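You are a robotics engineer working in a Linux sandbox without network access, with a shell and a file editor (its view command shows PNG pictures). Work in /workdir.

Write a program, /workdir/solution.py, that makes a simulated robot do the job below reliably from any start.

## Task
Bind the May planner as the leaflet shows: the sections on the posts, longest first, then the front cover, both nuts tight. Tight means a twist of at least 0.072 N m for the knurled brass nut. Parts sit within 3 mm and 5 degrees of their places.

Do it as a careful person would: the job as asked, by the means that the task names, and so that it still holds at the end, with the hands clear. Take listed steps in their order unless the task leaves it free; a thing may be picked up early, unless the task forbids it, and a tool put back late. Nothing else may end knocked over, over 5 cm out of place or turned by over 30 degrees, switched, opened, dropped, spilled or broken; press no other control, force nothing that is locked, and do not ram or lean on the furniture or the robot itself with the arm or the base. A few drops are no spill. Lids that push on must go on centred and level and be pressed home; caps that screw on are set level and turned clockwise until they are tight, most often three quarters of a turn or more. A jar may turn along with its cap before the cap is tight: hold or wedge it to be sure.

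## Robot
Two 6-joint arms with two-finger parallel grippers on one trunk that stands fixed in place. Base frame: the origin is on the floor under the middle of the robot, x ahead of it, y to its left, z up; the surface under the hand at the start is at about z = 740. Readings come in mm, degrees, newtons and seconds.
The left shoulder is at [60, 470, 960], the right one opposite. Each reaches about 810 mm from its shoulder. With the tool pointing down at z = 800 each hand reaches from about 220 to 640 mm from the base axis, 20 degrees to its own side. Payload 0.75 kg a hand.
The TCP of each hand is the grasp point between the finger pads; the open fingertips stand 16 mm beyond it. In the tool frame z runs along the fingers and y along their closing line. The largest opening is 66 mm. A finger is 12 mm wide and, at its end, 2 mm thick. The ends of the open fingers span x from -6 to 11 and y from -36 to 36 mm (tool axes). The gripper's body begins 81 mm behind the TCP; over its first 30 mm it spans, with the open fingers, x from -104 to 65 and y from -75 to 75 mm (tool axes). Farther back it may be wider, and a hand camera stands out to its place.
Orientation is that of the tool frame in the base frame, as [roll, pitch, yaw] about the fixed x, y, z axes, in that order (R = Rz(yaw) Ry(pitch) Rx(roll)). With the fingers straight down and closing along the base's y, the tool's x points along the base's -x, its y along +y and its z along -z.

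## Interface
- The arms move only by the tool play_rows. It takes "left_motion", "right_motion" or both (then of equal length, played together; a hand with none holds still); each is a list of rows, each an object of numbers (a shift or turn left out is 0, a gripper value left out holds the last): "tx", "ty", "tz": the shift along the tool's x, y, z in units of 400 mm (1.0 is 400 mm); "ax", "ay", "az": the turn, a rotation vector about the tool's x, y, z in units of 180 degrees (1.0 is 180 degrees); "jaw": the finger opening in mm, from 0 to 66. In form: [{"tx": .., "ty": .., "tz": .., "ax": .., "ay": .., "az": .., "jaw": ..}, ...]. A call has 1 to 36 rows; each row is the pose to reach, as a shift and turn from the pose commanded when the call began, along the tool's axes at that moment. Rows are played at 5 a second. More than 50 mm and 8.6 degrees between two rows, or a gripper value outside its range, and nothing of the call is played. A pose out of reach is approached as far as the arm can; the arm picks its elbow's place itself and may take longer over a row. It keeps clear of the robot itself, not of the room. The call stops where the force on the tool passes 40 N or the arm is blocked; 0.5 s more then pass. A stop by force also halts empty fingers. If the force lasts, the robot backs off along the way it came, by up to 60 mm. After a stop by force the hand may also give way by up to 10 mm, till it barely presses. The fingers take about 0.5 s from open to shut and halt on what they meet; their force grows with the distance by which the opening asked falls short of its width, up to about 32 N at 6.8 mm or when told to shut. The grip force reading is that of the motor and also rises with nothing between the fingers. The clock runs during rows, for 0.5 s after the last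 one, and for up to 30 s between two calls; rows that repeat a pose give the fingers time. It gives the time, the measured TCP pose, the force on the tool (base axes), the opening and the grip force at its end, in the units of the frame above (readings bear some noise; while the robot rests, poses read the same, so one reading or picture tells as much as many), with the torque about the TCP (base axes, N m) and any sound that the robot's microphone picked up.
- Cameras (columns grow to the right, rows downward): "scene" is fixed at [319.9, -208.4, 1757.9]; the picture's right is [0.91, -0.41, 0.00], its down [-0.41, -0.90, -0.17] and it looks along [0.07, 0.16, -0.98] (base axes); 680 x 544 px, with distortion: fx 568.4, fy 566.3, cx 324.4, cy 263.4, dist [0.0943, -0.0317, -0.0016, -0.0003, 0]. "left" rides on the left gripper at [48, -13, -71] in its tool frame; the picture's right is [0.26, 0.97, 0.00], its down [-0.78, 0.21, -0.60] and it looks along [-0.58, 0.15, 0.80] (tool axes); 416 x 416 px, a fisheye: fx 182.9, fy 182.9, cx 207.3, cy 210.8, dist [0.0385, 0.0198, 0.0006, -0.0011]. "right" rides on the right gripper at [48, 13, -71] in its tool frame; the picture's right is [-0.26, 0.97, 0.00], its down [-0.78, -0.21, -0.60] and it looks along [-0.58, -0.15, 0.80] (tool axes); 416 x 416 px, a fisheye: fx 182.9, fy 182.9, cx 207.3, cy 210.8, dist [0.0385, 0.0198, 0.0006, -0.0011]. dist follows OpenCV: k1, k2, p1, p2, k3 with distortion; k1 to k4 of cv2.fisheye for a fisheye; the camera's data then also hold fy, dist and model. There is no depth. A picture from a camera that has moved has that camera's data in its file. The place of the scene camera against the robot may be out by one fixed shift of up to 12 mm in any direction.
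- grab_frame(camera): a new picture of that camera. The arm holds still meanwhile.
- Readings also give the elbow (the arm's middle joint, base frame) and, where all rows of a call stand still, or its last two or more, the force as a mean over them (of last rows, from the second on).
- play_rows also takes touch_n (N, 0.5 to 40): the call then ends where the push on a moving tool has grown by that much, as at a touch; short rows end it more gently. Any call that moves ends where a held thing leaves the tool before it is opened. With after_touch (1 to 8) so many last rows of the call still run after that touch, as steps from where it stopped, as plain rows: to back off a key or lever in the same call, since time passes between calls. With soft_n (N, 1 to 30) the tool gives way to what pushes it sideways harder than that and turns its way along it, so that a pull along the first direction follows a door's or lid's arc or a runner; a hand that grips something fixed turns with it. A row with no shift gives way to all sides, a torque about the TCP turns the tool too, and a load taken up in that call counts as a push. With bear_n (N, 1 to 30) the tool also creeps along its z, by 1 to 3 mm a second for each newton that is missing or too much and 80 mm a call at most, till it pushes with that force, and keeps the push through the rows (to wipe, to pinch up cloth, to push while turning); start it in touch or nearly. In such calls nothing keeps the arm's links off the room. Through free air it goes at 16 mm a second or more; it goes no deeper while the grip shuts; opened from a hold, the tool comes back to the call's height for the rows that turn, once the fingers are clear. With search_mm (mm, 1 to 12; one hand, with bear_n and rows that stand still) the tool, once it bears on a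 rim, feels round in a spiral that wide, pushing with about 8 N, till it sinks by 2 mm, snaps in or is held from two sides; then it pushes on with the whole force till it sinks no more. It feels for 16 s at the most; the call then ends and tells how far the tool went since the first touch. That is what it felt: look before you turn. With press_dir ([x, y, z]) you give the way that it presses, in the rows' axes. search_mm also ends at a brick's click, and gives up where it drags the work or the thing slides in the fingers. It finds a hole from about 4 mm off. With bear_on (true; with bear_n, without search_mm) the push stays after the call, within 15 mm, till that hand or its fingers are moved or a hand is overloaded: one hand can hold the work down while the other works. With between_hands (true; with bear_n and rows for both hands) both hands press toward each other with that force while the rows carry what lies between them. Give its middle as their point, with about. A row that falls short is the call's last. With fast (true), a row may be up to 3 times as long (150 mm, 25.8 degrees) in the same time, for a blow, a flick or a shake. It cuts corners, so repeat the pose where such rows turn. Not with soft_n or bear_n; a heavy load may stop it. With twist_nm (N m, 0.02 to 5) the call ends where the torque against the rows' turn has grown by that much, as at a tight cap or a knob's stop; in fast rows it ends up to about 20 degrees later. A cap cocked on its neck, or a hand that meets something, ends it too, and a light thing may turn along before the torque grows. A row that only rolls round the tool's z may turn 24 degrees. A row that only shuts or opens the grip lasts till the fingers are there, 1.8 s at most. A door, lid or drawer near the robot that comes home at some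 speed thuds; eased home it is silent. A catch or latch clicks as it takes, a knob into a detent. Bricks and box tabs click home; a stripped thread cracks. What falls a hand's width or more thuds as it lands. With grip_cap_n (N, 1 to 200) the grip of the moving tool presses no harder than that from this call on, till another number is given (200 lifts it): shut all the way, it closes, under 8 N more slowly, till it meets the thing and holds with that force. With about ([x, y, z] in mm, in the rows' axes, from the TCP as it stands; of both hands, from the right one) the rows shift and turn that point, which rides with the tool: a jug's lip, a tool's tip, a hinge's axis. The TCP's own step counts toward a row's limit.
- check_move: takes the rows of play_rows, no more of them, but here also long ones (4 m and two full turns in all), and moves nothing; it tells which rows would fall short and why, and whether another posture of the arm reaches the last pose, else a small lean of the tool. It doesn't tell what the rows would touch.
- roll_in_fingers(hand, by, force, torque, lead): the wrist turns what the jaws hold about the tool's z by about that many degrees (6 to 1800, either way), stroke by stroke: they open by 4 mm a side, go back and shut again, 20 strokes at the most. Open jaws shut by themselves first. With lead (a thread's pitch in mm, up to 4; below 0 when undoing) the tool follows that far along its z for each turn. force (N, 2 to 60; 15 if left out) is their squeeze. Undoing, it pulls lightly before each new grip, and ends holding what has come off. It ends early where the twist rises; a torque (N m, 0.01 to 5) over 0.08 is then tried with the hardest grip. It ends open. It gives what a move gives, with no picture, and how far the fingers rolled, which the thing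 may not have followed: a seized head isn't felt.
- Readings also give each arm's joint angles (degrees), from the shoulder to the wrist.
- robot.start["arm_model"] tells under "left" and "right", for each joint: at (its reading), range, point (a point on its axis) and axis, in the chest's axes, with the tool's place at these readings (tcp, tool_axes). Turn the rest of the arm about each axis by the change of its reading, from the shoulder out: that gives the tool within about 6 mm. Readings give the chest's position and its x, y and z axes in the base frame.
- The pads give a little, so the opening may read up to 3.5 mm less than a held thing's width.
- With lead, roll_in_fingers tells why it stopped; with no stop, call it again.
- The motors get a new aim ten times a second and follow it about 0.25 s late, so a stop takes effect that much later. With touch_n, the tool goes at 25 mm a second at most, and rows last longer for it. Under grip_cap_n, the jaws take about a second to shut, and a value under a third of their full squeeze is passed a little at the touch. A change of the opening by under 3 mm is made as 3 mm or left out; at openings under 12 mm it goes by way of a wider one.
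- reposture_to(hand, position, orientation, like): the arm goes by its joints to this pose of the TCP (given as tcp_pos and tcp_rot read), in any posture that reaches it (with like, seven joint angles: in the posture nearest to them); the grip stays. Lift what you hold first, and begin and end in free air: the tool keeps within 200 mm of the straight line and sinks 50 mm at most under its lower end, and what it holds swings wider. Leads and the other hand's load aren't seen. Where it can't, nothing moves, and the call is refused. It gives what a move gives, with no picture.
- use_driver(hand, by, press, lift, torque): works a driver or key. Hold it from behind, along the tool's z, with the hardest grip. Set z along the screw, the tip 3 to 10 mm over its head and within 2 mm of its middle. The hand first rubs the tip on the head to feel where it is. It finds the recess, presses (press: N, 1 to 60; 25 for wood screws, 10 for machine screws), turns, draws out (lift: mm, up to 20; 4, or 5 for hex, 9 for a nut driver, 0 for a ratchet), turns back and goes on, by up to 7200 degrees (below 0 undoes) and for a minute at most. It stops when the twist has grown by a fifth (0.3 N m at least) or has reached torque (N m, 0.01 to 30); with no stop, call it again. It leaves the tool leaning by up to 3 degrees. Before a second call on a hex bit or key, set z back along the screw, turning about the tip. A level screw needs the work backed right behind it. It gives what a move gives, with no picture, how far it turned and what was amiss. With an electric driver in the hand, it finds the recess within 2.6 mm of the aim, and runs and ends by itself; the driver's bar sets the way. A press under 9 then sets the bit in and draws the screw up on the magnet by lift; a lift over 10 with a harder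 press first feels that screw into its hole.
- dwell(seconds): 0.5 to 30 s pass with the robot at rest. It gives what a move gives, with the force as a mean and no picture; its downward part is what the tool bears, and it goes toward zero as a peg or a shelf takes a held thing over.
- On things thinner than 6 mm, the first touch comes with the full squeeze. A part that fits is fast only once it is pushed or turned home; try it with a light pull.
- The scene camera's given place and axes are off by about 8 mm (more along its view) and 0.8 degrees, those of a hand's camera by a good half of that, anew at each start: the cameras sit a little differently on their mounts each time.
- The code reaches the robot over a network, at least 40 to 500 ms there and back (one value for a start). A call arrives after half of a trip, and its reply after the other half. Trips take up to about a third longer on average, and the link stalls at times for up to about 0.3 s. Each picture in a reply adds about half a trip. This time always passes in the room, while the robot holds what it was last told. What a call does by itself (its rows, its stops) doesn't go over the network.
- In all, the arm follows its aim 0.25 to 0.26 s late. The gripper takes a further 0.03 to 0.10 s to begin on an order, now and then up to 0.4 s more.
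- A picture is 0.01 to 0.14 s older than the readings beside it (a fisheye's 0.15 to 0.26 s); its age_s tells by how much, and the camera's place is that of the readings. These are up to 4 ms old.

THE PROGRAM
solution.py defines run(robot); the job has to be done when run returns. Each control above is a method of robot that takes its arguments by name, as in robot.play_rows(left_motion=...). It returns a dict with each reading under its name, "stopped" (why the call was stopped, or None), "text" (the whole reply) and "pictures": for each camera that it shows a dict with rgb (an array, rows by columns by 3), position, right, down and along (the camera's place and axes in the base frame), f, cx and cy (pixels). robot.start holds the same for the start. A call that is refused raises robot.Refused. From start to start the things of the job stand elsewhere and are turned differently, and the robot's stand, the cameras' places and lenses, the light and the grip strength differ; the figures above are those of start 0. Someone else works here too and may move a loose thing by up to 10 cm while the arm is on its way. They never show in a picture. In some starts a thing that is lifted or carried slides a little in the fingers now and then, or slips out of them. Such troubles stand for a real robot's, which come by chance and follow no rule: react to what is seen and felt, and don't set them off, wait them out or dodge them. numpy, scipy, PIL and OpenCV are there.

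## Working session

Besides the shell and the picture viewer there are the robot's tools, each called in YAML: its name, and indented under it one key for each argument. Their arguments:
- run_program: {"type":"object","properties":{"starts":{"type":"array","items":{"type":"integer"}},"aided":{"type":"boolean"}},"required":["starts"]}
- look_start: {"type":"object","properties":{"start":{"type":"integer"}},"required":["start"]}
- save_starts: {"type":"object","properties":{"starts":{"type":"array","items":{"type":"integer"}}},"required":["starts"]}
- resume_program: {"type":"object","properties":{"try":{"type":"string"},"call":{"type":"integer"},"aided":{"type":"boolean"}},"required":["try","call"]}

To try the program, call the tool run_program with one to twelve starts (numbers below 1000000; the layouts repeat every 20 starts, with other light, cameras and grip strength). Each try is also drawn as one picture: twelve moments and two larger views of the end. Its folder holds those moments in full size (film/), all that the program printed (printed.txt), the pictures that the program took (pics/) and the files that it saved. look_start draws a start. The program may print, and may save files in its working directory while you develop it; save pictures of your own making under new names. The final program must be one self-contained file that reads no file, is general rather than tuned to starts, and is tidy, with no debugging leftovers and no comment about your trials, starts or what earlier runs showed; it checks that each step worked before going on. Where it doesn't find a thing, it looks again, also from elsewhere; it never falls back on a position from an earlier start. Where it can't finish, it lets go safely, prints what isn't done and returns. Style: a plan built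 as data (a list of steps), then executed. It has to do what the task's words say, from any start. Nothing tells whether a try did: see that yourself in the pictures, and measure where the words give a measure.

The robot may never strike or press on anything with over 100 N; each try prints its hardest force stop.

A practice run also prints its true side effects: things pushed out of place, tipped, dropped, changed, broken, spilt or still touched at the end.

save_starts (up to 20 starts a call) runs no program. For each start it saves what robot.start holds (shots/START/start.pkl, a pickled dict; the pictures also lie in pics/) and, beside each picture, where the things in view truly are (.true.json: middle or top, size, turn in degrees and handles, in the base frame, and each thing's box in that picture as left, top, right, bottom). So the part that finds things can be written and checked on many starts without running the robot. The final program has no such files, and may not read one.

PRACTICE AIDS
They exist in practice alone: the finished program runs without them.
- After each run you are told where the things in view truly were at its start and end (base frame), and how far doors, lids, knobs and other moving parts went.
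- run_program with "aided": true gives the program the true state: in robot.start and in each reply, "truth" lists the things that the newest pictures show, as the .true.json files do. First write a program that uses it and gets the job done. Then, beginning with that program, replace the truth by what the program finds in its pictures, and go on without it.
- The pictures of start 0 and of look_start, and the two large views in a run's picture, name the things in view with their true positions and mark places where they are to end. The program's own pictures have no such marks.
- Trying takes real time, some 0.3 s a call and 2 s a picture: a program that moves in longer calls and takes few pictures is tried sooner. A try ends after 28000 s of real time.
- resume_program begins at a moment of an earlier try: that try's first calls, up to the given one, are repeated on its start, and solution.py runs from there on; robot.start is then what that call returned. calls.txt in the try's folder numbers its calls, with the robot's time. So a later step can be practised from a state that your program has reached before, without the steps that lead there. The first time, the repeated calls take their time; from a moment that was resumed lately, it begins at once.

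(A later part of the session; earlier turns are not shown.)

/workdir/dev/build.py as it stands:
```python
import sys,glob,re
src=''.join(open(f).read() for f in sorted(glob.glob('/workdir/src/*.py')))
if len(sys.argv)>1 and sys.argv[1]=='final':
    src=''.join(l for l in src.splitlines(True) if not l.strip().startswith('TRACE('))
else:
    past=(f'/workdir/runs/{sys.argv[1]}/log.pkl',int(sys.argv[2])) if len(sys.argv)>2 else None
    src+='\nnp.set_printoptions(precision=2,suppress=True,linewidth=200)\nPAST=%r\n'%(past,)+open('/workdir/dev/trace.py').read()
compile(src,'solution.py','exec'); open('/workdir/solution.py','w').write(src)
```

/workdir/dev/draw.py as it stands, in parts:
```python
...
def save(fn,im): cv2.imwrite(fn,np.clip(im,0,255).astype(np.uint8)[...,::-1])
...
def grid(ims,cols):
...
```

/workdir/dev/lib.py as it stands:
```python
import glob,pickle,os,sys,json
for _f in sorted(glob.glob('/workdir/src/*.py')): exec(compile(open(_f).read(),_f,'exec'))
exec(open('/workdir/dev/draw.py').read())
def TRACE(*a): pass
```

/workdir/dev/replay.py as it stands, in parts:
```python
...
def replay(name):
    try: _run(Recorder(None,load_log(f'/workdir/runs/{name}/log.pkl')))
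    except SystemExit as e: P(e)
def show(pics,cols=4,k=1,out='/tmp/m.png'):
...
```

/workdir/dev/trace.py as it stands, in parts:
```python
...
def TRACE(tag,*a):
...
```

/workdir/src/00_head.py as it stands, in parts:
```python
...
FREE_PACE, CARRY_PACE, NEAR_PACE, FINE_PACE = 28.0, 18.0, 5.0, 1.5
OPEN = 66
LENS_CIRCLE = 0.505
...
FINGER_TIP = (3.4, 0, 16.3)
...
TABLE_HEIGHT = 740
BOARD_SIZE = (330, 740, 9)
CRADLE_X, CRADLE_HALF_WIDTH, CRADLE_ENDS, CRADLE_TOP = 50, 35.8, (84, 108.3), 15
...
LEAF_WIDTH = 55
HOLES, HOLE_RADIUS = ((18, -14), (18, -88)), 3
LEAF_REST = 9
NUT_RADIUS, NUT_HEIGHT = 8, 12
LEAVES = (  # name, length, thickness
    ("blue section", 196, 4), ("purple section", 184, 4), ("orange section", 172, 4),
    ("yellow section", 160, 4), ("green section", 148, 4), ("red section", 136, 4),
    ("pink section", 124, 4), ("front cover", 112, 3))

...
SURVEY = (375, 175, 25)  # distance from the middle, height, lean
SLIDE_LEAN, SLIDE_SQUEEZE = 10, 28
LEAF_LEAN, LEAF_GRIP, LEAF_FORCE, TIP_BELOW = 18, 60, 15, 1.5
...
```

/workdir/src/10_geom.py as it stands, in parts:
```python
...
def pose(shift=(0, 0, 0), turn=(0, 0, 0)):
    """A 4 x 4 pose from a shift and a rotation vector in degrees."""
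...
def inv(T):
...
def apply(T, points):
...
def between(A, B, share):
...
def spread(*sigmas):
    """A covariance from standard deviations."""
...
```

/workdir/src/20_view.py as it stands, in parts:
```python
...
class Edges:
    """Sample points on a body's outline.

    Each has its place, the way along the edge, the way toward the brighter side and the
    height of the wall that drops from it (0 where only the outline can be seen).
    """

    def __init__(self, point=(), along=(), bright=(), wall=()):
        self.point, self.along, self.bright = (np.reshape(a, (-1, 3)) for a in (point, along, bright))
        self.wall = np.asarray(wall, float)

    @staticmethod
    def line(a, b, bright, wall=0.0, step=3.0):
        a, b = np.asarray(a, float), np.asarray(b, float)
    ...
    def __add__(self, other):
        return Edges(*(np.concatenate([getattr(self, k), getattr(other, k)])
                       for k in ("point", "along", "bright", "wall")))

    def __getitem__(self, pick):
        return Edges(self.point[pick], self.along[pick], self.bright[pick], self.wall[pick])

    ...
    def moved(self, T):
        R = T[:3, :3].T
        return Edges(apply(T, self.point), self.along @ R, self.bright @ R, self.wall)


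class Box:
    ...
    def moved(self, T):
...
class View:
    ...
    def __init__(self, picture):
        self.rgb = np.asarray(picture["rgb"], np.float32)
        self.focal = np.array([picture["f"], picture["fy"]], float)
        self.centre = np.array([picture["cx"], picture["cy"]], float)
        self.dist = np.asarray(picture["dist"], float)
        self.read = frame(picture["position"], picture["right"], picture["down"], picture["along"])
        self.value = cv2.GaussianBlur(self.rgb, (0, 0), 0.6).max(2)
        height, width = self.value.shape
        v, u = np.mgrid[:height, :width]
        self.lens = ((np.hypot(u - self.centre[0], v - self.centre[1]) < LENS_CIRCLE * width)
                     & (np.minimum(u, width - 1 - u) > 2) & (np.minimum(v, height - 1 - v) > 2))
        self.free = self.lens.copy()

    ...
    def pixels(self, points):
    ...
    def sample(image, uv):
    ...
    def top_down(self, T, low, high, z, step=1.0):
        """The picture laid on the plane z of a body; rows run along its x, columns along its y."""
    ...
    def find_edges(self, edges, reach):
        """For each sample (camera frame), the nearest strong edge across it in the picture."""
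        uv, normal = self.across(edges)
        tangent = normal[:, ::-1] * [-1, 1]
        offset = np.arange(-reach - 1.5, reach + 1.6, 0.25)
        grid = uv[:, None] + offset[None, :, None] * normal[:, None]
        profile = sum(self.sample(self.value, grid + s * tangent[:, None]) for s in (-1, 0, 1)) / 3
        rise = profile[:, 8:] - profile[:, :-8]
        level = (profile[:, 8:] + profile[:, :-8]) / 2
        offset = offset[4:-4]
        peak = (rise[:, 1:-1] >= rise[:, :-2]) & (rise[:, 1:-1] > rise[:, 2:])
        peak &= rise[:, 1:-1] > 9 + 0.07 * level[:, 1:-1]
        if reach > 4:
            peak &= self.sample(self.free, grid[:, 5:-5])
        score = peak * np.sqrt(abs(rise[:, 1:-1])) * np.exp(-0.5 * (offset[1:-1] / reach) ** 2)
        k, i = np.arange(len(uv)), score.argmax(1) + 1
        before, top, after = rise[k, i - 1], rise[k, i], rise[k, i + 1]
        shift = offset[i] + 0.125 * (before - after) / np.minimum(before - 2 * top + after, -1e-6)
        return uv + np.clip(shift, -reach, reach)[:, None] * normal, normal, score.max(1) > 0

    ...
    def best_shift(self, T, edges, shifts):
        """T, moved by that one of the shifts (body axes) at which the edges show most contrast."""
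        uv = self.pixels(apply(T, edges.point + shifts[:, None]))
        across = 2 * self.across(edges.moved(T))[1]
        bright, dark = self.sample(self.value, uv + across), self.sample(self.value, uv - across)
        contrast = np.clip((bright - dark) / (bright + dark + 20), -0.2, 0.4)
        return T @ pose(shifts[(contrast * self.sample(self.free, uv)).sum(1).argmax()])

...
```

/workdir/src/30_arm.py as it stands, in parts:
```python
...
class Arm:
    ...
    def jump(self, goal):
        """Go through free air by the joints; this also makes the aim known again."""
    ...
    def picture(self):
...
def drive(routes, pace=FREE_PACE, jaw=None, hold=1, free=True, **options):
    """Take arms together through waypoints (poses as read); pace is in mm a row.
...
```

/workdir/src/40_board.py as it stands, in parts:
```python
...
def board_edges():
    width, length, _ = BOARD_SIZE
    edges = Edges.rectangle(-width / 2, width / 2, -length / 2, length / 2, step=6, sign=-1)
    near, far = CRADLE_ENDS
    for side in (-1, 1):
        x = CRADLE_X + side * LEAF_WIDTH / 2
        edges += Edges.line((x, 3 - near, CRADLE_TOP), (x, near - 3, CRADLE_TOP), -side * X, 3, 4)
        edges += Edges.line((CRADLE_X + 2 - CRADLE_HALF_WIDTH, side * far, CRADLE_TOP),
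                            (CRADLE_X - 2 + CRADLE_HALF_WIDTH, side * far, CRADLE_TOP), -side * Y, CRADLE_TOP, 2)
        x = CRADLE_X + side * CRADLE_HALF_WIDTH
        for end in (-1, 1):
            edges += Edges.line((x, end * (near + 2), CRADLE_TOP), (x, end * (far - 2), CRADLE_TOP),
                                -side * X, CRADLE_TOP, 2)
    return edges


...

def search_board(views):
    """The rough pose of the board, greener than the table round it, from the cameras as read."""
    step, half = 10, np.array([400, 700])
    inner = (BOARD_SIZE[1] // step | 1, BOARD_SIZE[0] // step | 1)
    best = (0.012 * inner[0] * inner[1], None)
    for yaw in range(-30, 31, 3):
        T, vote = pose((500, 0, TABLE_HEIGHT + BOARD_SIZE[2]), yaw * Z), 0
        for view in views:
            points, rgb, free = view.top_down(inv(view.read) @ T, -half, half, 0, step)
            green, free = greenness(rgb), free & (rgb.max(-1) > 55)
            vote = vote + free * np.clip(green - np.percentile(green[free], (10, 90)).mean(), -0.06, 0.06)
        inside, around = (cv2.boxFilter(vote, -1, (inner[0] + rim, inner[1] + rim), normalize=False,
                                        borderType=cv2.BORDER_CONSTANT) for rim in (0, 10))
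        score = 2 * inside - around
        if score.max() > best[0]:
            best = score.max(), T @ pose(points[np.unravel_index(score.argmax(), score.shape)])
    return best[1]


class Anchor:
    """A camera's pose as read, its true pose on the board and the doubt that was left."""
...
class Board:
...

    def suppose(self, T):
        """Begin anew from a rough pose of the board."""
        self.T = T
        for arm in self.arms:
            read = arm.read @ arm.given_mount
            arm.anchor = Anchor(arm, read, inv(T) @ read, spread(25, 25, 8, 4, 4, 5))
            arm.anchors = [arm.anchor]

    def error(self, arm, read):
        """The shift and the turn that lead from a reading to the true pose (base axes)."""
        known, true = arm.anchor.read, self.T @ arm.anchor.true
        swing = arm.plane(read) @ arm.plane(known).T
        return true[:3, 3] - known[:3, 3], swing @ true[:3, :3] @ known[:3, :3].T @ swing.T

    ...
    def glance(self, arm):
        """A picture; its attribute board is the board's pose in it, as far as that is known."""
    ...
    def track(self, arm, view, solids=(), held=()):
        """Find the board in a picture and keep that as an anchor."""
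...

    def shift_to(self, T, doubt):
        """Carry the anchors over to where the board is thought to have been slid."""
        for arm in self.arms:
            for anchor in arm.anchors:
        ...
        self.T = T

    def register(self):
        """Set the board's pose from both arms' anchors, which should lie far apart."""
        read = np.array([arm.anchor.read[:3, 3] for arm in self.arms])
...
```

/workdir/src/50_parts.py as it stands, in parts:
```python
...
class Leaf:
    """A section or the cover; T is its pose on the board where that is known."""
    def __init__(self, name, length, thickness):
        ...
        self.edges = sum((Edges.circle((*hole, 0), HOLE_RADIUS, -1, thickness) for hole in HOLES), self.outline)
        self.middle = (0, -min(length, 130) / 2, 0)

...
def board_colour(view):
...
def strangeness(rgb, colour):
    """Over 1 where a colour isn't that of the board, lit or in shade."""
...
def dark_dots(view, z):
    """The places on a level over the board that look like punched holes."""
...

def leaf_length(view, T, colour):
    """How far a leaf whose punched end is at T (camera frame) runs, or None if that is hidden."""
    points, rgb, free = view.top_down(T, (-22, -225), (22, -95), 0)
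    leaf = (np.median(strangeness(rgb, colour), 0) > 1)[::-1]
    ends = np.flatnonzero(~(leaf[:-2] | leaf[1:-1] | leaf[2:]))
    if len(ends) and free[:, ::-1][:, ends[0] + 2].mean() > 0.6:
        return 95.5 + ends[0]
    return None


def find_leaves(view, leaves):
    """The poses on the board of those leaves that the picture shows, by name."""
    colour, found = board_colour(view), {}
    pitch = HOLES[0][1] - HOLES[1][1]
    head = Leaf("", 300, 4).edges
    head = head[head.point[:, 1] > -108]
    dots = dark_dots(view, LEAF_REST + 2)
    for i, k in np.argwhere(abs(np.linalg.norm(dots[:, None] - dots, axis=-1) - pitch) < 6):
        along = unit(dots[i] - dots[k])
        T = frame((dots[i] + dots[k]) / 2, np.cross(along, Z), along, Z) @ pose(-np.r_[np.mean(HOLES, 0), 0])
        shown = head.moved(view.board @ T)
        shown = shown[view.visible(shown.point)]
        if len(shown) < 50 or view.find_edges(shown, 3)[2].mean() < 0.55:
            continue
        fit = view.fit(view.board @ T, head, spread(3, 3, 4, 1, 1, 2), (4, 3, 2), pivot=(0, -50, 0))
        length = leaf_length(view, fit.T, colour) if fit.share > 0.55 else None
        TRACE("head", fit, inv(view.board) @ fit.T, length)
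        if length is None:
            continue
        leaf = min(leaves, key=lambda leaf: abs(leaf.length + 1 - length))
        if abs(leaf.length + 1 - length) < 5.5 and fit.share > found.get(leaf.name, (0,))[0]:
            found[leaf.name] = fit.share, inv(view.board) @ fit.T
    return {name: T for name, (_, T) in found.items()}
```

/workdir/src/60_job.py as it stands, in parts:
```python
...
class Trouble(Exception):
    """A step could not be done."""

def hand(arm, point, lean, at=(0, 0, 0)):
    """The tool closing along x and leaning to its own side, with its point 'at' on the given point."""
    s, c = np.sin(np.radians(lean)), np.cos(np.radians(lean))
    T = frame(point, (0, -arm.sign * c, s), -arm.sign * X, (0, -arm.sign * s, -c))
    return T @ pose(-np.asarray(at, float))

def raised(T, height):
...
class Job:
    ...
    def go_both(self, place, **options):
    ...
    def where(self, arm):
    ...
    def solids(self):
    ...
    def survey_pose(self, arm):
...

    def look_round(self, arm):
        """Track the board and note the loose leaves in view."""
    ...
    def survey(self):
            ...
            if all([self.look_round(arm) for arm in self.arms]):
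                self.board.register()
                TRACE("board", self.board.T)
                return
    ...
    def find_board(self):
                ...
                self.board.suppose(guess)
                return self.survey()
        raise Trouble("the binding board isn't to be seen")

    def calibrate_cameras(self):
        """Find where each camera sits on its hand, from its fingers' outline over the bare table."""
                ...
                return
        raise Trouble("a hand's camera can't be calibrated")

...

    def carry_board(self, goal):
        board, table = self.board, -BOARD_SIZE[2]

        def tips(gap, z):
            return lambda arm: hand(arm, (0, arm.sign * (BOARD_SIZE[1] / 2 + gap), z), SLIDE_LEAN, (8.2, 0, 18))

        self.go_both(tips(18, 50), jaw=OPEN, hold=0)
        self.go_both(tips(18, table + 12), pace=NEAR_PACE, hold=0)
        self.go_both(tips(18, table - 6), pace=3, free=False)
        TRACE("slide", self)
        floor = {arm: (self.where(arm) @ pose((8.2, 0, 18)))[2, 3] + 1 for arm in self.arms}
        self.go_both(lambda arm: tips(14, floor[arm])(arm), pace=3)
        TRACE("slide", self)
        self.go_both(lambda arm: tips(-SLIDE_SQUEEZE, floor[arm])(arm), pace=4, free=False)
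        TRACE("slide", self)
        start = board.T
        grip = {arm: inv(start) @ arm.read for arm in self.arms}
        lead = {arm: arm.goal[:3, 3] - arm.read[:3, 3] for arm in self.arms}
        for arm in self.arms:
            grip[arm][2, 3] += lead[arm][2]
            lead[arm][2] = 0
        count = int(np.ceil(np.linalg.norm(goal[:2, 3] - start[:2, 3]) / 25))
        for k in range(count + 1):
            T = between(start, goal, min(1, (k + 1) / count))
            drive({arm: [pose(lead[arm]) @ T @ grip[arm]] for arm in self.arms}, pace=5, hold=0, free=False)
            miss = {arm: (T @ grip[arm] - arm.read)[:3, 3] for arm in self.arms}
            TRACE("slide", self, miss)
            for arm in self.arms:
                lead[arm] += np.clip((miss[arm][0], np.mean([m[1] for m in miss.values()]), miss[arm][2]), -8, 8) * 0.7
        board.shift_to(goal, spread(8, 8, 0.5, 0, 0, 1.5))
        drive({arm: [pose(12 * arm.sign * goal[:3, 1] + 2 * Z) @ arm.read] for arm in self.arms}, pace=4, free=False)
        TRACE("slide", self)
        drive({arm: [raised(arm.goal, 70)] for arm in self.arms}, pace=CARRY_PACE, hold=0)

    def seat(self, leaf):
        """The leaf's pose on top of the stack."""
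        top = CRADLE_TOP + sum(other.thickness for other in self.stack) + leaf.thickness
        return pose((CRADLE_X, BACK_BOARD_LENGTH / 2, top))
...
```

View /tmp/m.png

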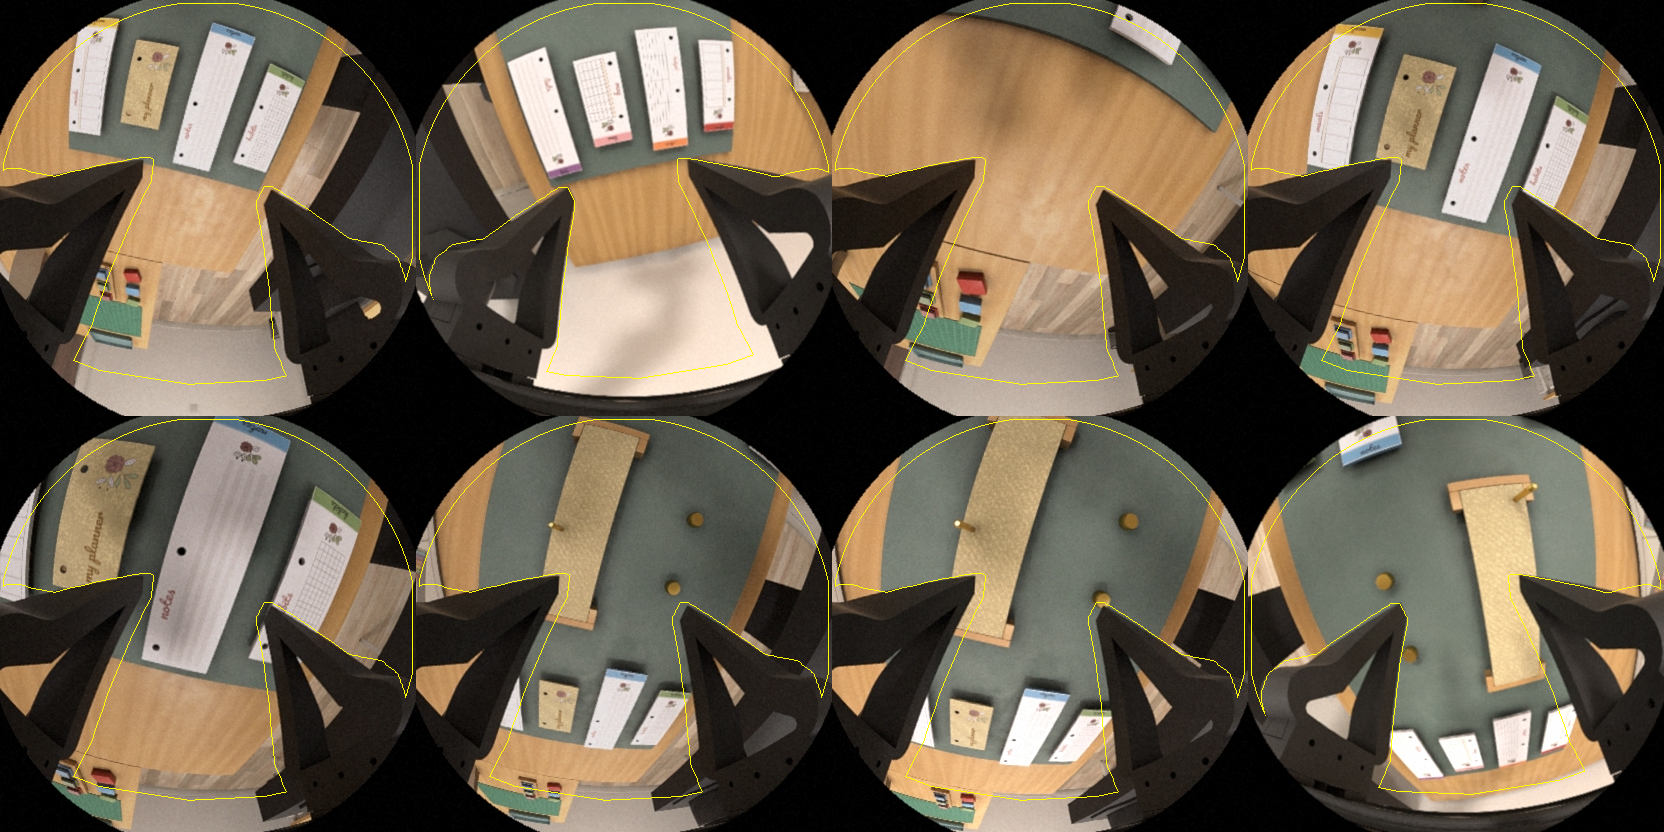

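```bash
cd /workdir; sed -i 's/except SystemExit as e: P(e)/except (SystemExit,Trouble) as e: P(e)/' dev/replay.py; rm /tmp/m.png; V=1 python dev/replay.py 009_start0 "[3,4,9,10,11,12]" 3 1
```

```text
(no output)
```

View /tmp/m.png

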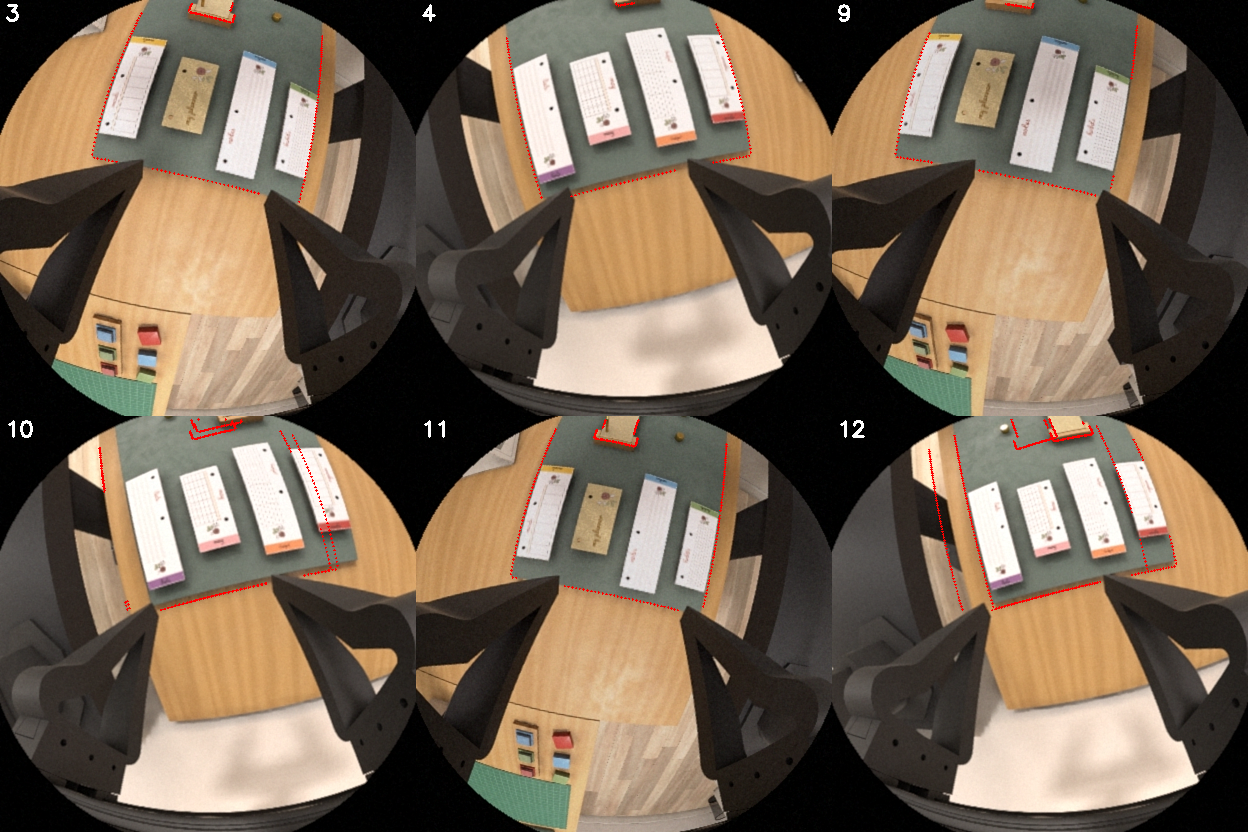

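```bash
cd /workdir; cat > /tmp/t4.py <<'EOF'
exec(open('/workdir/dev/lib.py').read())
ims=[]
for f in sorted(glob.glob('runs/009_start0/pics/*.png'))[2:4]+[sorted(glob.glob('runs/006_start8/pics/*left.png'))[15]]:
    im=cv2.imread(f)[...,::-1].astype(np.float32); print(f)
    c=im[:230,60:360]; w=(c[...,0]-.9*c[...,2])*1.6+50
    ims+=[cv2.resize(c,None,fx=1.7,fy=1.7,interpolation=cv2.INTER_CUBIC),cv2.resize(np.dstack([w]*3),None,fx=1.7,fy=1.7,interpolation=cv2.INTER_CUBIC)]
save('/tmp/m.png',grid(ims[0::2]+ims[1::2],3))
EOF
rm -f /tmp/m.png; python /tmp/t4.py
```

```text
runs/009_start0/pics/000_scene.png
runs/009_start0/pics/003_left.png
runs/006_start8/pics/052_left.png
```

View /tmp/m.png

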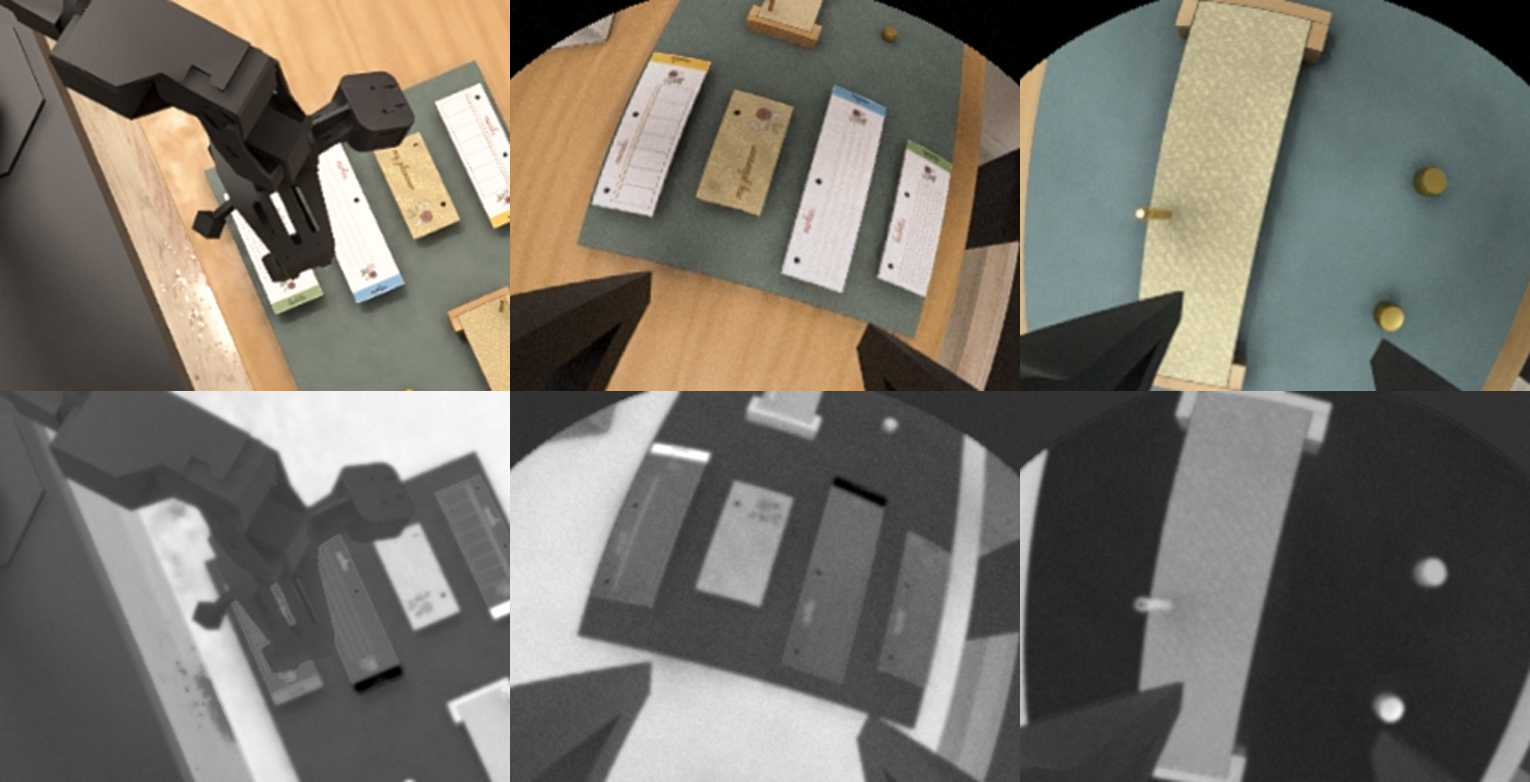

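```bash
cd /workdir; cat > dev/ed.py <<'EOF'
def sub(fn,old,new,count=1):
    fn='/workdir/src/'+fn; s=open(fn).read(); assert old in s,(fn,old[:60]); open(fn,'w').write(s.replace(old,new) if count==0 else s.replace(old,new,count))
def cut(fn,start,end,new):
    fn='/workdir/src/'+fn; s=open(fn).read(); a=s.index(start); b=s.index(end,a) if end else len(s); open(fn,'w').write(s[:a]+new+s[b:])
EOF
python - <<'EOF'
exec(open('dev/ed.py').read())
f='20_view.py'
sub(f,'''    height of the wall that drops from it (0 where only the outline can be seen).
''','''    height of the wall that drops from it (0 where only the outline can be seen). Where warm
    is set, brighter means more like wood or brass, which shadows don't mimic.
''')
sub(f,"bright=(), wall=()):","bright=(), wall=(), warm=False):")
sub(f,"self.wall = np.asarray(wall, float)","self.wall, self.warm = np.asarray(wall, float), warm")
sub(f,'''for k in ("point", "along", "bright", "wall")))''','''for k in ("point", "along", "bright", "wall")), self.warm)''')
sub(f,"self.wall[pick])","self.wall[pick], self.warm)")
sub(f,"self.bright @ R, self.wall)","self.bright @ R, self.wall, self.warm)")
sub(f,"self.value = cv2.GaussianBlur(self.rgb, (0, 0), 0.6).max(2)","smooth = cv2.GaussianBlur(self.rgb, (0, 0), 0.6)\n        self.value, self.warmth = smooth.max(2), smooth[..., 0] - 0.9 * smooth[..., 2] + 40")
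sub(f,"profile = sum(self.sample(self.value, grid","image = self.warmth if edges.warm else self.value\n        profile = sum(self.sample(image, grid")
sub(f,"bright, dark = self.sample(self.value, uv + across), self.sample(self.value, uv - across)","image = self.warmth if edges.warm else self.value\n        bright, dark = self.sample(image, uv + across), self.sample(image, uv - across)")
f='40_board.py'
sub(f,'''                                -side * X, CRADLE_TOP, 2)
''','''                                -side * X, CRADLE_TOP, 2)
    edges.warm = True
''')
sub(f,'''def search_board(views):
    """The rough pose of the board, greener than the table round it, from the cameras as read."""''','''def search_board(views, cameras):
    """The rough pose of the board, which is greener than the table round it."""''')
sub(f,"for view in views:\n            points, rgb, free = view.top_down(inv(view.read) @ T","for view, camera in zip(views, cameras):\n            points, rgb, free = view.top_down(inv(camera) @ T")
cut(f,"    def suppose(","    def error(",'''    def suppose(self, T, views, cameras, doubt):
        """Begin anew from a rough pose of the board and of both cameras (base frame)."""
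        self.T = T
        for arm, view, camera in zip(self.arms, views, cameras):
            view.board = inv(camera) @ T
            arm.anchor = Anchor(arm, view.read, inv(view.board), doubt)
            arm.anchors = [arm.anchor]

''')
cut(f,"    def shift_to(","    def register(","")
f='50_parts.py'
sub(f,"        self.middle =","        self.edges.warm = name == COVER\n        self.middle =")
cut(f,"def leaf_length(",None,'''def leaf_length(view, T, colour):
    """How far a leaf whose punched end is at T (camera frame) runs, or None if that is hidden."""
    points, rgb, free = view.top_down(T, (-20, -225), (20, -95), 0)
    profile, free = np.median(rgb, 0)[::-1], free.mean(0)[::-1] > 0.6
    leaf = strangeness(profile, colour) > 1
    ends = np.flatnonzero(~(leaf[6:-8] | leaf[7:-7] | leaf[8:-6])) + 6
    if len(ends) == 0 or not free[ends[0] + 2]:
        return None
    near = np.arange(ends[0] - 4, ends[0] + 5)
    return 96 + near[np.linalg.norm(profile[near + 2] - profile[near - 2], axis=-1).argmax()]


def leaf_guesses(view, z):
    """Poses at which a dark dot is one of a leaf's holes and its outline shows round it."""
    half, run = LEAF_WIDTH / 2, np.linspace(0, 1, 12)
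    rim = np.array([[(-half, -8 - 95 * t, 0) for t in run], [(half, -8 - 95 * t, 0) for t in run],
                    [(40 * t - 20, 0, 0) for t in run]])
    inward = 4 * np.array([X, -X, -Y])[:, None]
    turns = [pose(turn=angle * Z) @ pose(-np.r_[hole, 0]) for angle in range(0, 360, 3) for hole in HOLES]
    probes = np.array([apply(T, [rim + inward, rim - inward]) for T in turns])
    guesses = []
    for dot in dark_dots(view, z):
        uv = view.pixels(apply(view.board, probes + dot))
        rgb, free = view.sample(view.rgb, uv), view.sample(view.free, uv).all(1)
        step = np.linalg.norm(rgb[:, 0] - rgb[:, 1], axis=-1) / (np.linalg.norm(rgb, axis=-1).max(1) + 30)
        sides = np.where(free, np.minimum(step / 0.25, 1), 0.6).mean(-1)
        score = (sides.min(-1) + sides.mean(-1)) / 2
        if score.max() > 0.65:
            guesses.append((score.max(), pose(dot) @ turns[score.argmax()]))
    return [T for _, T in sorted(guesses, key=lambda guess: -guess[0])]


def find_leaves(view, leaves):
    """The poses on the board of those leaves that the picture shows, by name."""
    colour, found = board_colour(view), {}
    head = Leaf("", 300, 4).edges
    head = head[head.point[:, 1] > -108]
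    for T in leaf_guesses(view, LEAF_REST + 2):
        if any(np.linalg.norm(apply(inv(T) @ other, (0, -50, 0)) - (0, -50, 0)) < 12 for other in found.values()):
            continue
        fit = view.fit(view.board @ T, head, spread(3, 3, 4, 1, 1, 3), (6, 4, 3, 2), pivot=(0, -50, 0))
        length = leaf_length(view, fit.T, colour) if fit.used > 45 and fit.share > 0.65 else None
        TRACE("head", fit, inv(view.board) @ fit.T, length)
        if length is not None:
            leaf = min(leaves, key=lambda leaf: abs(leaf.length - length))
            if abs(leaf.length - length) < 5:
                found.setdefault(leaf.name, inv(view.board) @ fit.T)
    return found
''')
sub('00_head.py',"LEAVES = (",'COVER = "front cover"\nLEAVES = (')
sub('00_head.py','("front cover", 112, 3)','(COVER, 112, 3)')
sub('00_head.py',"SLIDE_LEAN, SLIDE_SQUEEZE = 10, 28","SLIDE_LEAN, SLIDE_SQUEEZE = 22, 30")
f='60_job.py'
sub(f,'''def hand(arm, point, lean, at=(0, 0, 0)):
    """The tool closing along x and leaning to its own side, with its point 'at' on the given point."""''','''def hand(arm, point, lean, at=(0, 0, 0), roll=0):
    """The tool leaning to its own side, with its point 'at' on the given point; unrolled, it closes along x."""''')
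sub(f,"return T @ pose(-np.asarray(at, float))","return T @ pose(turn=roll * Z) @ pose(-np.asarray(at, float))")
cut(f,"    def look_round(","    def calibrate_cameras(",'''    def look_round(self, arm, view=None):
        """Track the board and note the loose leaves in view."""
        view = view or self.board.glance(arm)
        tracked = self.board.track(arm, view, self.solids())
        for name, T in find_leaves(view, self.leaves.values()).items():
            if self.leaves[name] not in self.stack:
                self.leaves[name].T = T
        return tracked

    def sight_board(self):
        """Search for the board in a picture from each hand."""
        if self.left.anchor:
            views = [self.board.glance(arm) for arm in self.arms]
            cameras, doubt = [self.board.T @ inv(view.board) for view in views], spread(10, 10, 4, 1.5, 1.5, 2)
        else:
            views = [arm.picture() for arm in self.arms]
            cameras, doubt = [view.read for view in views], spread(22, 22, 8, 4, 4, 5)
        guess = search_board(views, cameras)
        if guess is None:
            return False
        self.board.suppose(guess, views, cameras, doubt)
        if not all([self.look_round(arm, view) for arm, view in zip(self.arms, views)]):
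            return False
        self.board.register()
        TRACE("board", self.board.T)
        return True

    def survey(self, shift=np.eye(4)):
        """Find the board anew from over both its ends; shift is how it should have moved."""
        for lift in (0, 40, 80):
            self.go_both(lambda arm: shift @ raised(self.survey_pose(arm), lift), jaw=OPEN, hold=2)
            before = self.board.T @ shift
            if self.sight_board():
                return
            shift = inv(self.board.T) @ before
        raise Trouble("the binding board can't be made out")

    # -- steps

    def find_board(self):
        out, height, lean = SURVEY
        for x, lift in ((470, 30), (400, 80), (520, 80)):
            for arm in self.arms:
                arm.anchor = None
                arm.jump(hand(arm, (x, arm.sign * out - 30, TABLE_HEIGHT + height + lift), lean))
            if self.sight_board():
                return
        raise Trouble("the binding board isn't to be seen")

''')
cut(f,"                self.board.register()\n                self.home","        raise Trouble(\"a hand's",'''                self.survey()
                self.home = self.board.T
                return
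''')
sub(f,"            self.survey()\n            miss","            self.survey(inv(self.board.T) @ goal)\n            miss")
cut(f,"    def carry_board(","    def seat(",'''    def carry_board(self, goal):
        """Press the pad of each hand's outer finger on an end of the board and take it along."""
        start, table = self.board.T, -BOARD_SIZE[2]

        def pad(arm, gap, z):
            tip = FINGER_TIP + arm.sign * OPEN / 2 * Y
            return hand(arm, (0, arm.sign * (BOARD_SIZE[1] / 2 + gap), z), SLIDE_LEAN, tip, 90 * arm.sign)

        self.go_both(lambda arm: pad(arm, 14, 60), jaw=OPEN, hold=0)
        self.go_both(lambda arm: pad(arm, 14, table + 16), pace=NEAR_PACE, hold=0)
        self.go_both(lambda arm: pad(arm, 14, table + 6), pace=3, hold=0)
        floor = dict.fromkeys(self.arms, table + 6)
        for _ in range(6):
            if all(arm.force[2] > TOUCH for arm in self.arms):
                break
            for arm in self.arms:
                floor[arm] -= 2 * (arm.force[2] <= TOUCH)
            self.go_both(lambda arm: pad(arm, 14, floor[arm]), pace=2, hold=0, free=False)
            TRACE("slide", self)
        self.go_both(lambda arm: pad(arm, -SLIDE_SQUEEZE, floor[arm] + 3), pace=4, free=False)
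        TRACE("slide", self)
        grip = {arm: inv(start) @ arm.read for arm in self.arms}
        lead = {arm: (arm.goal - arm.read)[:3, 3] for arm in self.arms}
        count = int(np.ceil(np.linalg.norm(goal[:2, 3] - start[:2, 3]) / 20))
        for k in range(count + 1):
            T = between(start, goal, min(1, (k + 1) / count))
            drive({arm: [pose(lead[arm]) @ T @ grip[arm]] for arm in self.arms}, pace=4, hold=0, free=False)
            miss = {arm: (T @ grip[arm] - arm.read)[:3, 3] for arm in self.arms}
            TRACE("slide", self, miss)
            for arm in self.arms:
                along = np.mean([m[1] for m in miss.values()])
                lead[arm] += 0.7 * np.clip((miss[arm][0], along, miss[arm][2] + arm.force[2] / 8), -8, 8)
        drive({arm: [pose(10 * arm.sign * goal[:3, 1] + 2 * Z) @ arm.read] for arm in self.arms}, pace=4, free=False)
        TRACE("slide", self)
        drive({arm: [raised(arm.goal, 70)] for arm in self.arms}, pace=CARRY_PACE, hold=0)

''')
sub('00_head.py',"OPEN = 66","OPEN, TOUCH = 66, 4")
EOF
python dev/build.py
```

```text
(no output)
```

run_program:
  starts: [0]

```text
start 0: the program ran to its end; ended at 164 s after 86 calls; force stops 0; side effects: none; picture: runs/010_start0/film.png
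truly, at the start (base frame, mm): blue planner section middle [397.0, 230.0, 760.0], turned -90.0 degrees; purple planner section middle [313.0, -280.0, 760.0], turned -90.0 degrees; orange planner section middle [483.0, -280.0, 760.0], turned -90.0 degrees; yellow planner section middle [567.0, 230.0, 760.0], turned -90.0 degrees; green planner section middle [312.0, 230.0, 760.0], turned -90.0 degrees; red planner section middle [568.0, -280.0, 760.0], turned -90.0 degrees; pink planner section middle [398.0, -280.0, 760.0], turned -90.0 degrees; planner front cover middle [482.0, 230.0, 759.0], turned -90.0 degrees; knurled brass nut middle [380.0, 15.0, 755.0], turned 90.0 degrees; knurled brass nut middle [380.0, -65.0, 755.0], turned 90.0 degrees; binding board middle [440.0, -25.0, 752.0], turned -90.0 degrees; planner back board middle [490.0, -25.0, 781.0], turned -90.0 degrees
truly, at the end (base frame, mm): blue planner section middle [452.0, -37.0, 766.0], turned -89.0 degrees; purple planner section middle [275.0, -295.0, 760.0], turned -89.0 degrees; orange planner section middle [446.0, -295.0, 760.0], turned -90.0 degrees; yellow planner section middle [529.0, 216.0, 760.0], turned -90.0 degrees; green planner section middle [275.0, 215.0, 760.0], turned -90.0 degrees; red planner section middle [532.0, -294.0, 760.0], turned -90.0 degrees; pink planner section middle [360.0, -295.0, 760.0], turned -90.0 degrees; planner front cover middle [443.0, 215.0, 759.0], turned -90.0 degrees; knurled brass nut middle [341.0, 0.0, 755.0], turned 90.0 degrees; knurled brass nut middle [341.0, -80.0, 755.0], turned 90.0 degrees; planner back board middle [452.0, -40.0, 781.0], turned -90.0 degrees; binding board middle [401.0, -40.0, 752.0], turned -90.0 degrees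; binding leaflet middle [803.0, -57.0, 873.0], turned -77.0 degrees
ay_rows(**rows, **options)
  File "solution.py", line 1073, in call
    else: r=getattr(s.robot,name)(**kw)
            ~~~~~~~~~~~~~~~~~~~~~^^^^^^
           ~~~~~~~~~~~~^^
Refused: row 6 steps farther than a row can; nothing moved
```

```bash
cd /workdir; cat runs/010_start0/dbg.txt | cut -c1-200
```

```text
[0/0] step find_board []
[4/2] track left 197/197 0.21 at [ 33. 372. 190.] inn [ 1.  27.  -2.1 -3.2  1.   2.5] sig [0.4 0.3 0.3]
[4/2] track right 153/153 0.21 at [  25. -385.  194.] inn [-5.7 20.2 -6.2 -4.3 -3.6  2. ] sig [0.6 0.4 0.4]
[4/2] board [442.3 -23.8 753.1   0.    0.    0.5]
[4/2] step calibrate_cameras []
[10/6] mount left 130 0.10 [ 44.36 -11.2  -64.19]
[10/6] mount right 130 0.08 [ 46.9    9.52 -70.89]
[13/8] track left 139/141 0.19 at [ -2. 375. 177.] inn [ 0.9 -7.3 -4.4  0.3 -0.  -0.2] sig [0.6 0.3 0.3]
[13/8] track right 104/106 0.20 at [  -4. -376.  174.] inn [-6.8 -6.1 -4.8 -0.4  0.3 -0.3] sig [0.7 0.4 0.4]
[13/8] board [440.7 -24.1 749.7   0.    0.    0.4]
[13/8] step slide_board [(395, -40)]
[17/8] slide [441.6 333.6 766.6] F[-2. -0.  1.]  [ 445.8 -382.   777.5] F[-1. -0.  1.] 
[18/8] slide [441.6 333.5 764.4] F[-2.  2.  1.]  [ 447.8 -382.3  775.9] F[0. 0. 1.] 
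[19/8] slide [441.9 333.3 764.1] F[-2.  2.  4.]  [ 447.6 -382.6  775. ] F[-1. -1.  6.] 
[20/8] slide [444.8 316.6 764.1] F[-7. 16. 11.]  [ 450.7 -369.   774.2] F[ -5. -14.  -0.] 
[21/8] slide [441.8 315.  764.6] F[ 6. 13. -2.] [-11.3  -3.7  -0.5] [ 442.1 -369.9  776.5] F[  6. -11.  -2.] [-7.5 -4.4 -2.3]
[22/8] slide [425.4 310.2 764.6] F[ 7. 15. -1.] [-9.3 -4.2 -0.5] [ 421.3 -373.5  776. ] F[  6. -12.  -2.] [-2.8 -6.2 -1.8]
[23/8] slide [407.7 302.  764.8] F[ 6. 17.  0.] [-5.9 -1.4 -0.7] [ 403.1 -381.   774.2] F[  5. -12.  -2.] [-0.8 -4.   0. ]
[24/8] slide [404.5 300.4 764.9] F[ 5. 19.  2.] [-2.7  0.2 -0.8] [ 400.9 -382.4  774.3] F[  4. -12.  -2.] [ 1.4 -2.6 -0.1]
[25/8] slide [404.4 309.3 767.4] F[ 2. -0. -2.]  [ 402.5 -393.5  778.2] F[ 0. -1. -1.] 
[29/10] track left 90/113 0.16 at [ -3. 374. 176.] inn [ 2.   9.  -0.4  0.1 -0.1 -0.6] sig [0.6 0.3 0.3]
[29/10] track right 106/108 0.21 at [ -13. -376.  176.] inn [-7.4  7.8 -0.7 -0.   0.1 -0.5] sig [0.8 0.4 0.4]
[29/10] board [402.7 -38.3 749.5   0.    0.    0.7]
[29/10] step bind ['blue section']
[31/11] track left 281/300 0.16 at [ 52.  54. 115.] inn [ 2.5  3.4 -0.8 -0.2 -0.1 -0.9] sig [0.1 0.1 0.1]
[33/12] track left 233/248 0.19 at [54. 49. 76.] inn [ 0.7  0.2 -0.2 -0.  -0.1  0.3] sig [0.1 0.1 0.1]
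[37/13] leaf left 215/215 0.18 inn [ 0.2 -5.   3.2 -0.5  0.7 -0.4] sig [0.  0.1 0.1 0.1 0.4 0. ]
[39/14] leaf left 173/173 0.13 inn [-0.4 -0.5 -0.5 -0.4 -0.3 -0.3] sig [0.  0.1 0.1 0.1 0.3 0. ]
[41/14] miss [ 0.  -1.9  0.1] [-0.1 -0.1 -0.1] z 24.0 F [ 0.5 -0.1  0.7]
[42/14] miss [-1.8 -0.3 -0.5] [ 0.1  0.3 -0.6] z 23.4 F [ 0.1 -1.   0.4]
[43/14] miss [-0.2  0.  -0.3] [-0.2  0.4  0.6] z 23.6 F [ 2.1 -1.5 -1.3]
[44/14] miss [1.5 1.2 1.8] [ 0.1 -0.5 -0.2] z 25.7 F [ 1.6  0.  -1.5]
[45/14] miss [-0.1 -0.9 -0.3] [-0.  -0.1  0.4] z 23.6 F [-1.   1.2  0. ]
[46/14] grip 54.2 [  -1.7  -53.2    8.1  117.5 -117.2   18.4]
[49/15] held left 78/138 0.17 inn [-1.9 -0.6 -0.  -0.1 -0.6  0.6] sig [0.1 0.1 0.2 0.1 0.7 0. ]
[52/16] held left 130/137 0.13 inn [ 0.1  0.  -0.2 -0.   0.7  0. ] sig [0.  0.1 0.1 0.1 0.2 0. ]
[52/16] track left 88/102 0.13 at [53. 48. 74.] inn [ 0.5  0.   0.3  0.   0.1 -0. ] sig [0.2 0.3 0.1]
[53/16] miss [-0.7 -0.4 -5.3] [-0.   0.1  0.2] z 66.0 F [ 3.9 -2.7 -1.8]
[54/16] miss [-0.9  0.3 -0.8] [ 0.2  0.  -0.1] z 68.5 F [ 0.4  0.  -2.5]
[55/16] miss [ 0.7 -1.6  1.6] [-0.4 -0.4  0. ] z 69.4 F [ 0.3  0.2 -1.1]
[56/16] miss [-0.7 -0.5  3. ] [-0.2  0.1 -0.2] z 69.3 F [-2.   2.3  0.1]
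[57/17] held left 133/138 0.12 inn [-0.  -0.1  0.1  0.  -0.1 -0. ] sig [0.  0.1 0.1 0.1 0.2 0. ]
[58/17] miss [-0.1 -0.   1. ] [-0.   0.1  0.1] z 32.3 F [-0.9  0.9  0.2]
[61/18] track left 144/160 0.15 at [51. 49. 69.] inn [ 0.1 -0.1  0.   0.   0.1  0.1] sig [0.1 0.1 0.1]
[61/18] seated left 178/189 0.23 inn [ 0.4  0.2  1.1 -0.1 -0.3  0.4] sig [0.  0.1 0.1 0.1 0.5 0. ]
[63/19] track left 94/120 0.14 at [  1. 371. 185.] inn [-0.  -0.  -0.   0.  -0.  -0.1] sig [0.5 0.3 0.3]
[63/19] step bind ['purple section']
[65/20] track right 181/259 0.18 at [ 43.  46. 122.] inn [-3.6 15.4  5.5  0.9  0.1 -0.9] sig [0.1 0.2 0.1]
[67/21] track right 148/161 0.13 at [51. 33. 75.] inn [-0.2  0.2  0.3  0.  -0.2  0.7] sig [0.1 0.1 0.1]
[71/22] leaf right 207/208 0.27 inn [-0.9 -6.7 -4.9  0.3  0.1 -1.8] sig [0.  0.1 0.2 0.1 0.4 0. ]
[73/23] leaf right 201/201 0.20 inn [ 1.8  0.8  0.4  0.1 -0.8 -0.4] sig [0.  0.1 0.1 0.1 0.3 0. ]
[75/23] miss [ 0.1 -0.7  0.5] [ 0.1 -0.4 -0.1] z 20.5 F [1.1 0.6 0.7]
[76/23] grip 54.2 [  -0.4  -69.4    8.8 -117.6 -117.7  -19. ]
[77/23] STOPPED play_rows stopped in row 3 (right hand): the held thing left the tool; the commanded pose is now the measured one
[79/24] held right 61/186 0.14 inn [-8.  -2.7 -4.1 15.9 -0.7  2.3] sig [0.2 0.5 1.5 0.9 1.9 0.3]
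[82/25] held right 29/183 0.40 inn [-1.5 -9.2 -2.8 -9.3  2.5 -6.9] sig [0.1 0.1 0.3 0.2 0.5 0.1]
[82/25] track right 101/122 0.16 at [ 54.  32. 157.] inn [-1.  -0.3  2.3  0.1 -0.1  0.3] sig [0.4 1.3 0.2]
[84/25] miss [-1.  -0.2  5. ] [0.  0.3 0.2] z 87.1 F [-2.7 -2.   0.1]
[85/26] held right 96/180 0.22 inn [-3.2 -3.4 -1.5 13.  -1.3  1.6] sig [0.1 0.2 1.4 0.7 0.4 0.1]
[85/26] Traceback (most recent call last):
  File "solution.py", line 1094, in run
    try: _run(rec)
         ~~~~^^^^^
  File "solution.py", line 1034, in run
    step(job, *arguments)
    ~~~~^^^^^^^^^^^^^^^^^
  File "solution.py", line 964, in bind
    self.thread_leaf(arm, leaf, held)
    ~~~~~~~~~~~~~~~~^^^^^^^^^^^^^^^^^
  File "solution.py", line 1009, in thread_leaf
    self.go(arm, goal, pace=2, free=False)
    ~~~~~~~^^^^^^^^^^^^^^^^^^^^^^^^^^^^^^^
  File "solution.py", line 787, in go
    return drive({arm: [self.board.read_of(arm, T) for T in poses]}, **options)
  File "solution.py", line 501, in drive
    reply = robot.play_rows(**rows, **options)
  File "solution.py", line 1073, in call
    else: r=getattr(s.robot,name)(**kw)
            ~~~~~~~~~~~~~~~~~~~~~^^^^^^
           ~~~~~~~~~~~~^^
Refused: row 6 steps farther than a row can; nothing moved
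```

```bash
cd /workdir; rm -f /tmp/m.png; python dev/replay.py 010_start0 "[14,15,16,17,18,22,23,24]" 4 1; python - <<'EOF'
import pickle
L=pickle.load(open('/workdir/runs/010_start0/log.pkl','rb'))
for i in (45,46,47,48,75,76,77,78):
    n,kw,r=L[i]; h='left' if 'left_motion' in kw else 'right'
    print(i,n,len(kw[h+'_motion']),r['clock'],r[h+'_tcp_pos'],r[h+'_gripper_width'],r[h+'_gripper_force'],r[h+'_force'],[k for k in r if k not in L[30][2]])
EOF
```

```text
45 play_rows 1 76.7 [355.6, 256.1, 767.9] 65.9 0.1 [-1.0, 1.2, 0.0] []
46 play_rows 7 79.5 [354.0, 255.5, 767.4] 54.2 15.9 [-0.8, 0.7, 1.1] []
47 play_rows 3 80.9 [354.3, 255.3, 778.9] 54.2 15.9 [1.7, 0.1, -2.4] []
48 play_rows 3 82.3 [352.3, 256.5, 828.9] 54.2 16.1 [0.3, 0.7, -2.5] []
75 play_rows 3 133.6 [281.1, -274.4, 775.3] 65.9 0.0 [1.1, 0.6, 0.7] ["right joints allow a turn about the tool's z of"]
76 play_rows 7 136.4 [280.5, -274.9, 774.6] 54.2 15.5 [0.2, 1.1, 1.1] ["right joints allow a turn about the tool's z of"]
77 play_rows 3 138.1 [279.1, -275.8, 787.8] 45.1 0.0 [-1.1, -0.3, -0.8] ["right joints allow a turn about the tool's z of", 'stopped in row 3 (right hand)']
78 play_rows 3 139.5 [279.0, -275.9, 838.7] 45.1 0.1 [0.0, -0.2, -2.1] ["right joints allow a turn about the tool's z of"]
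```

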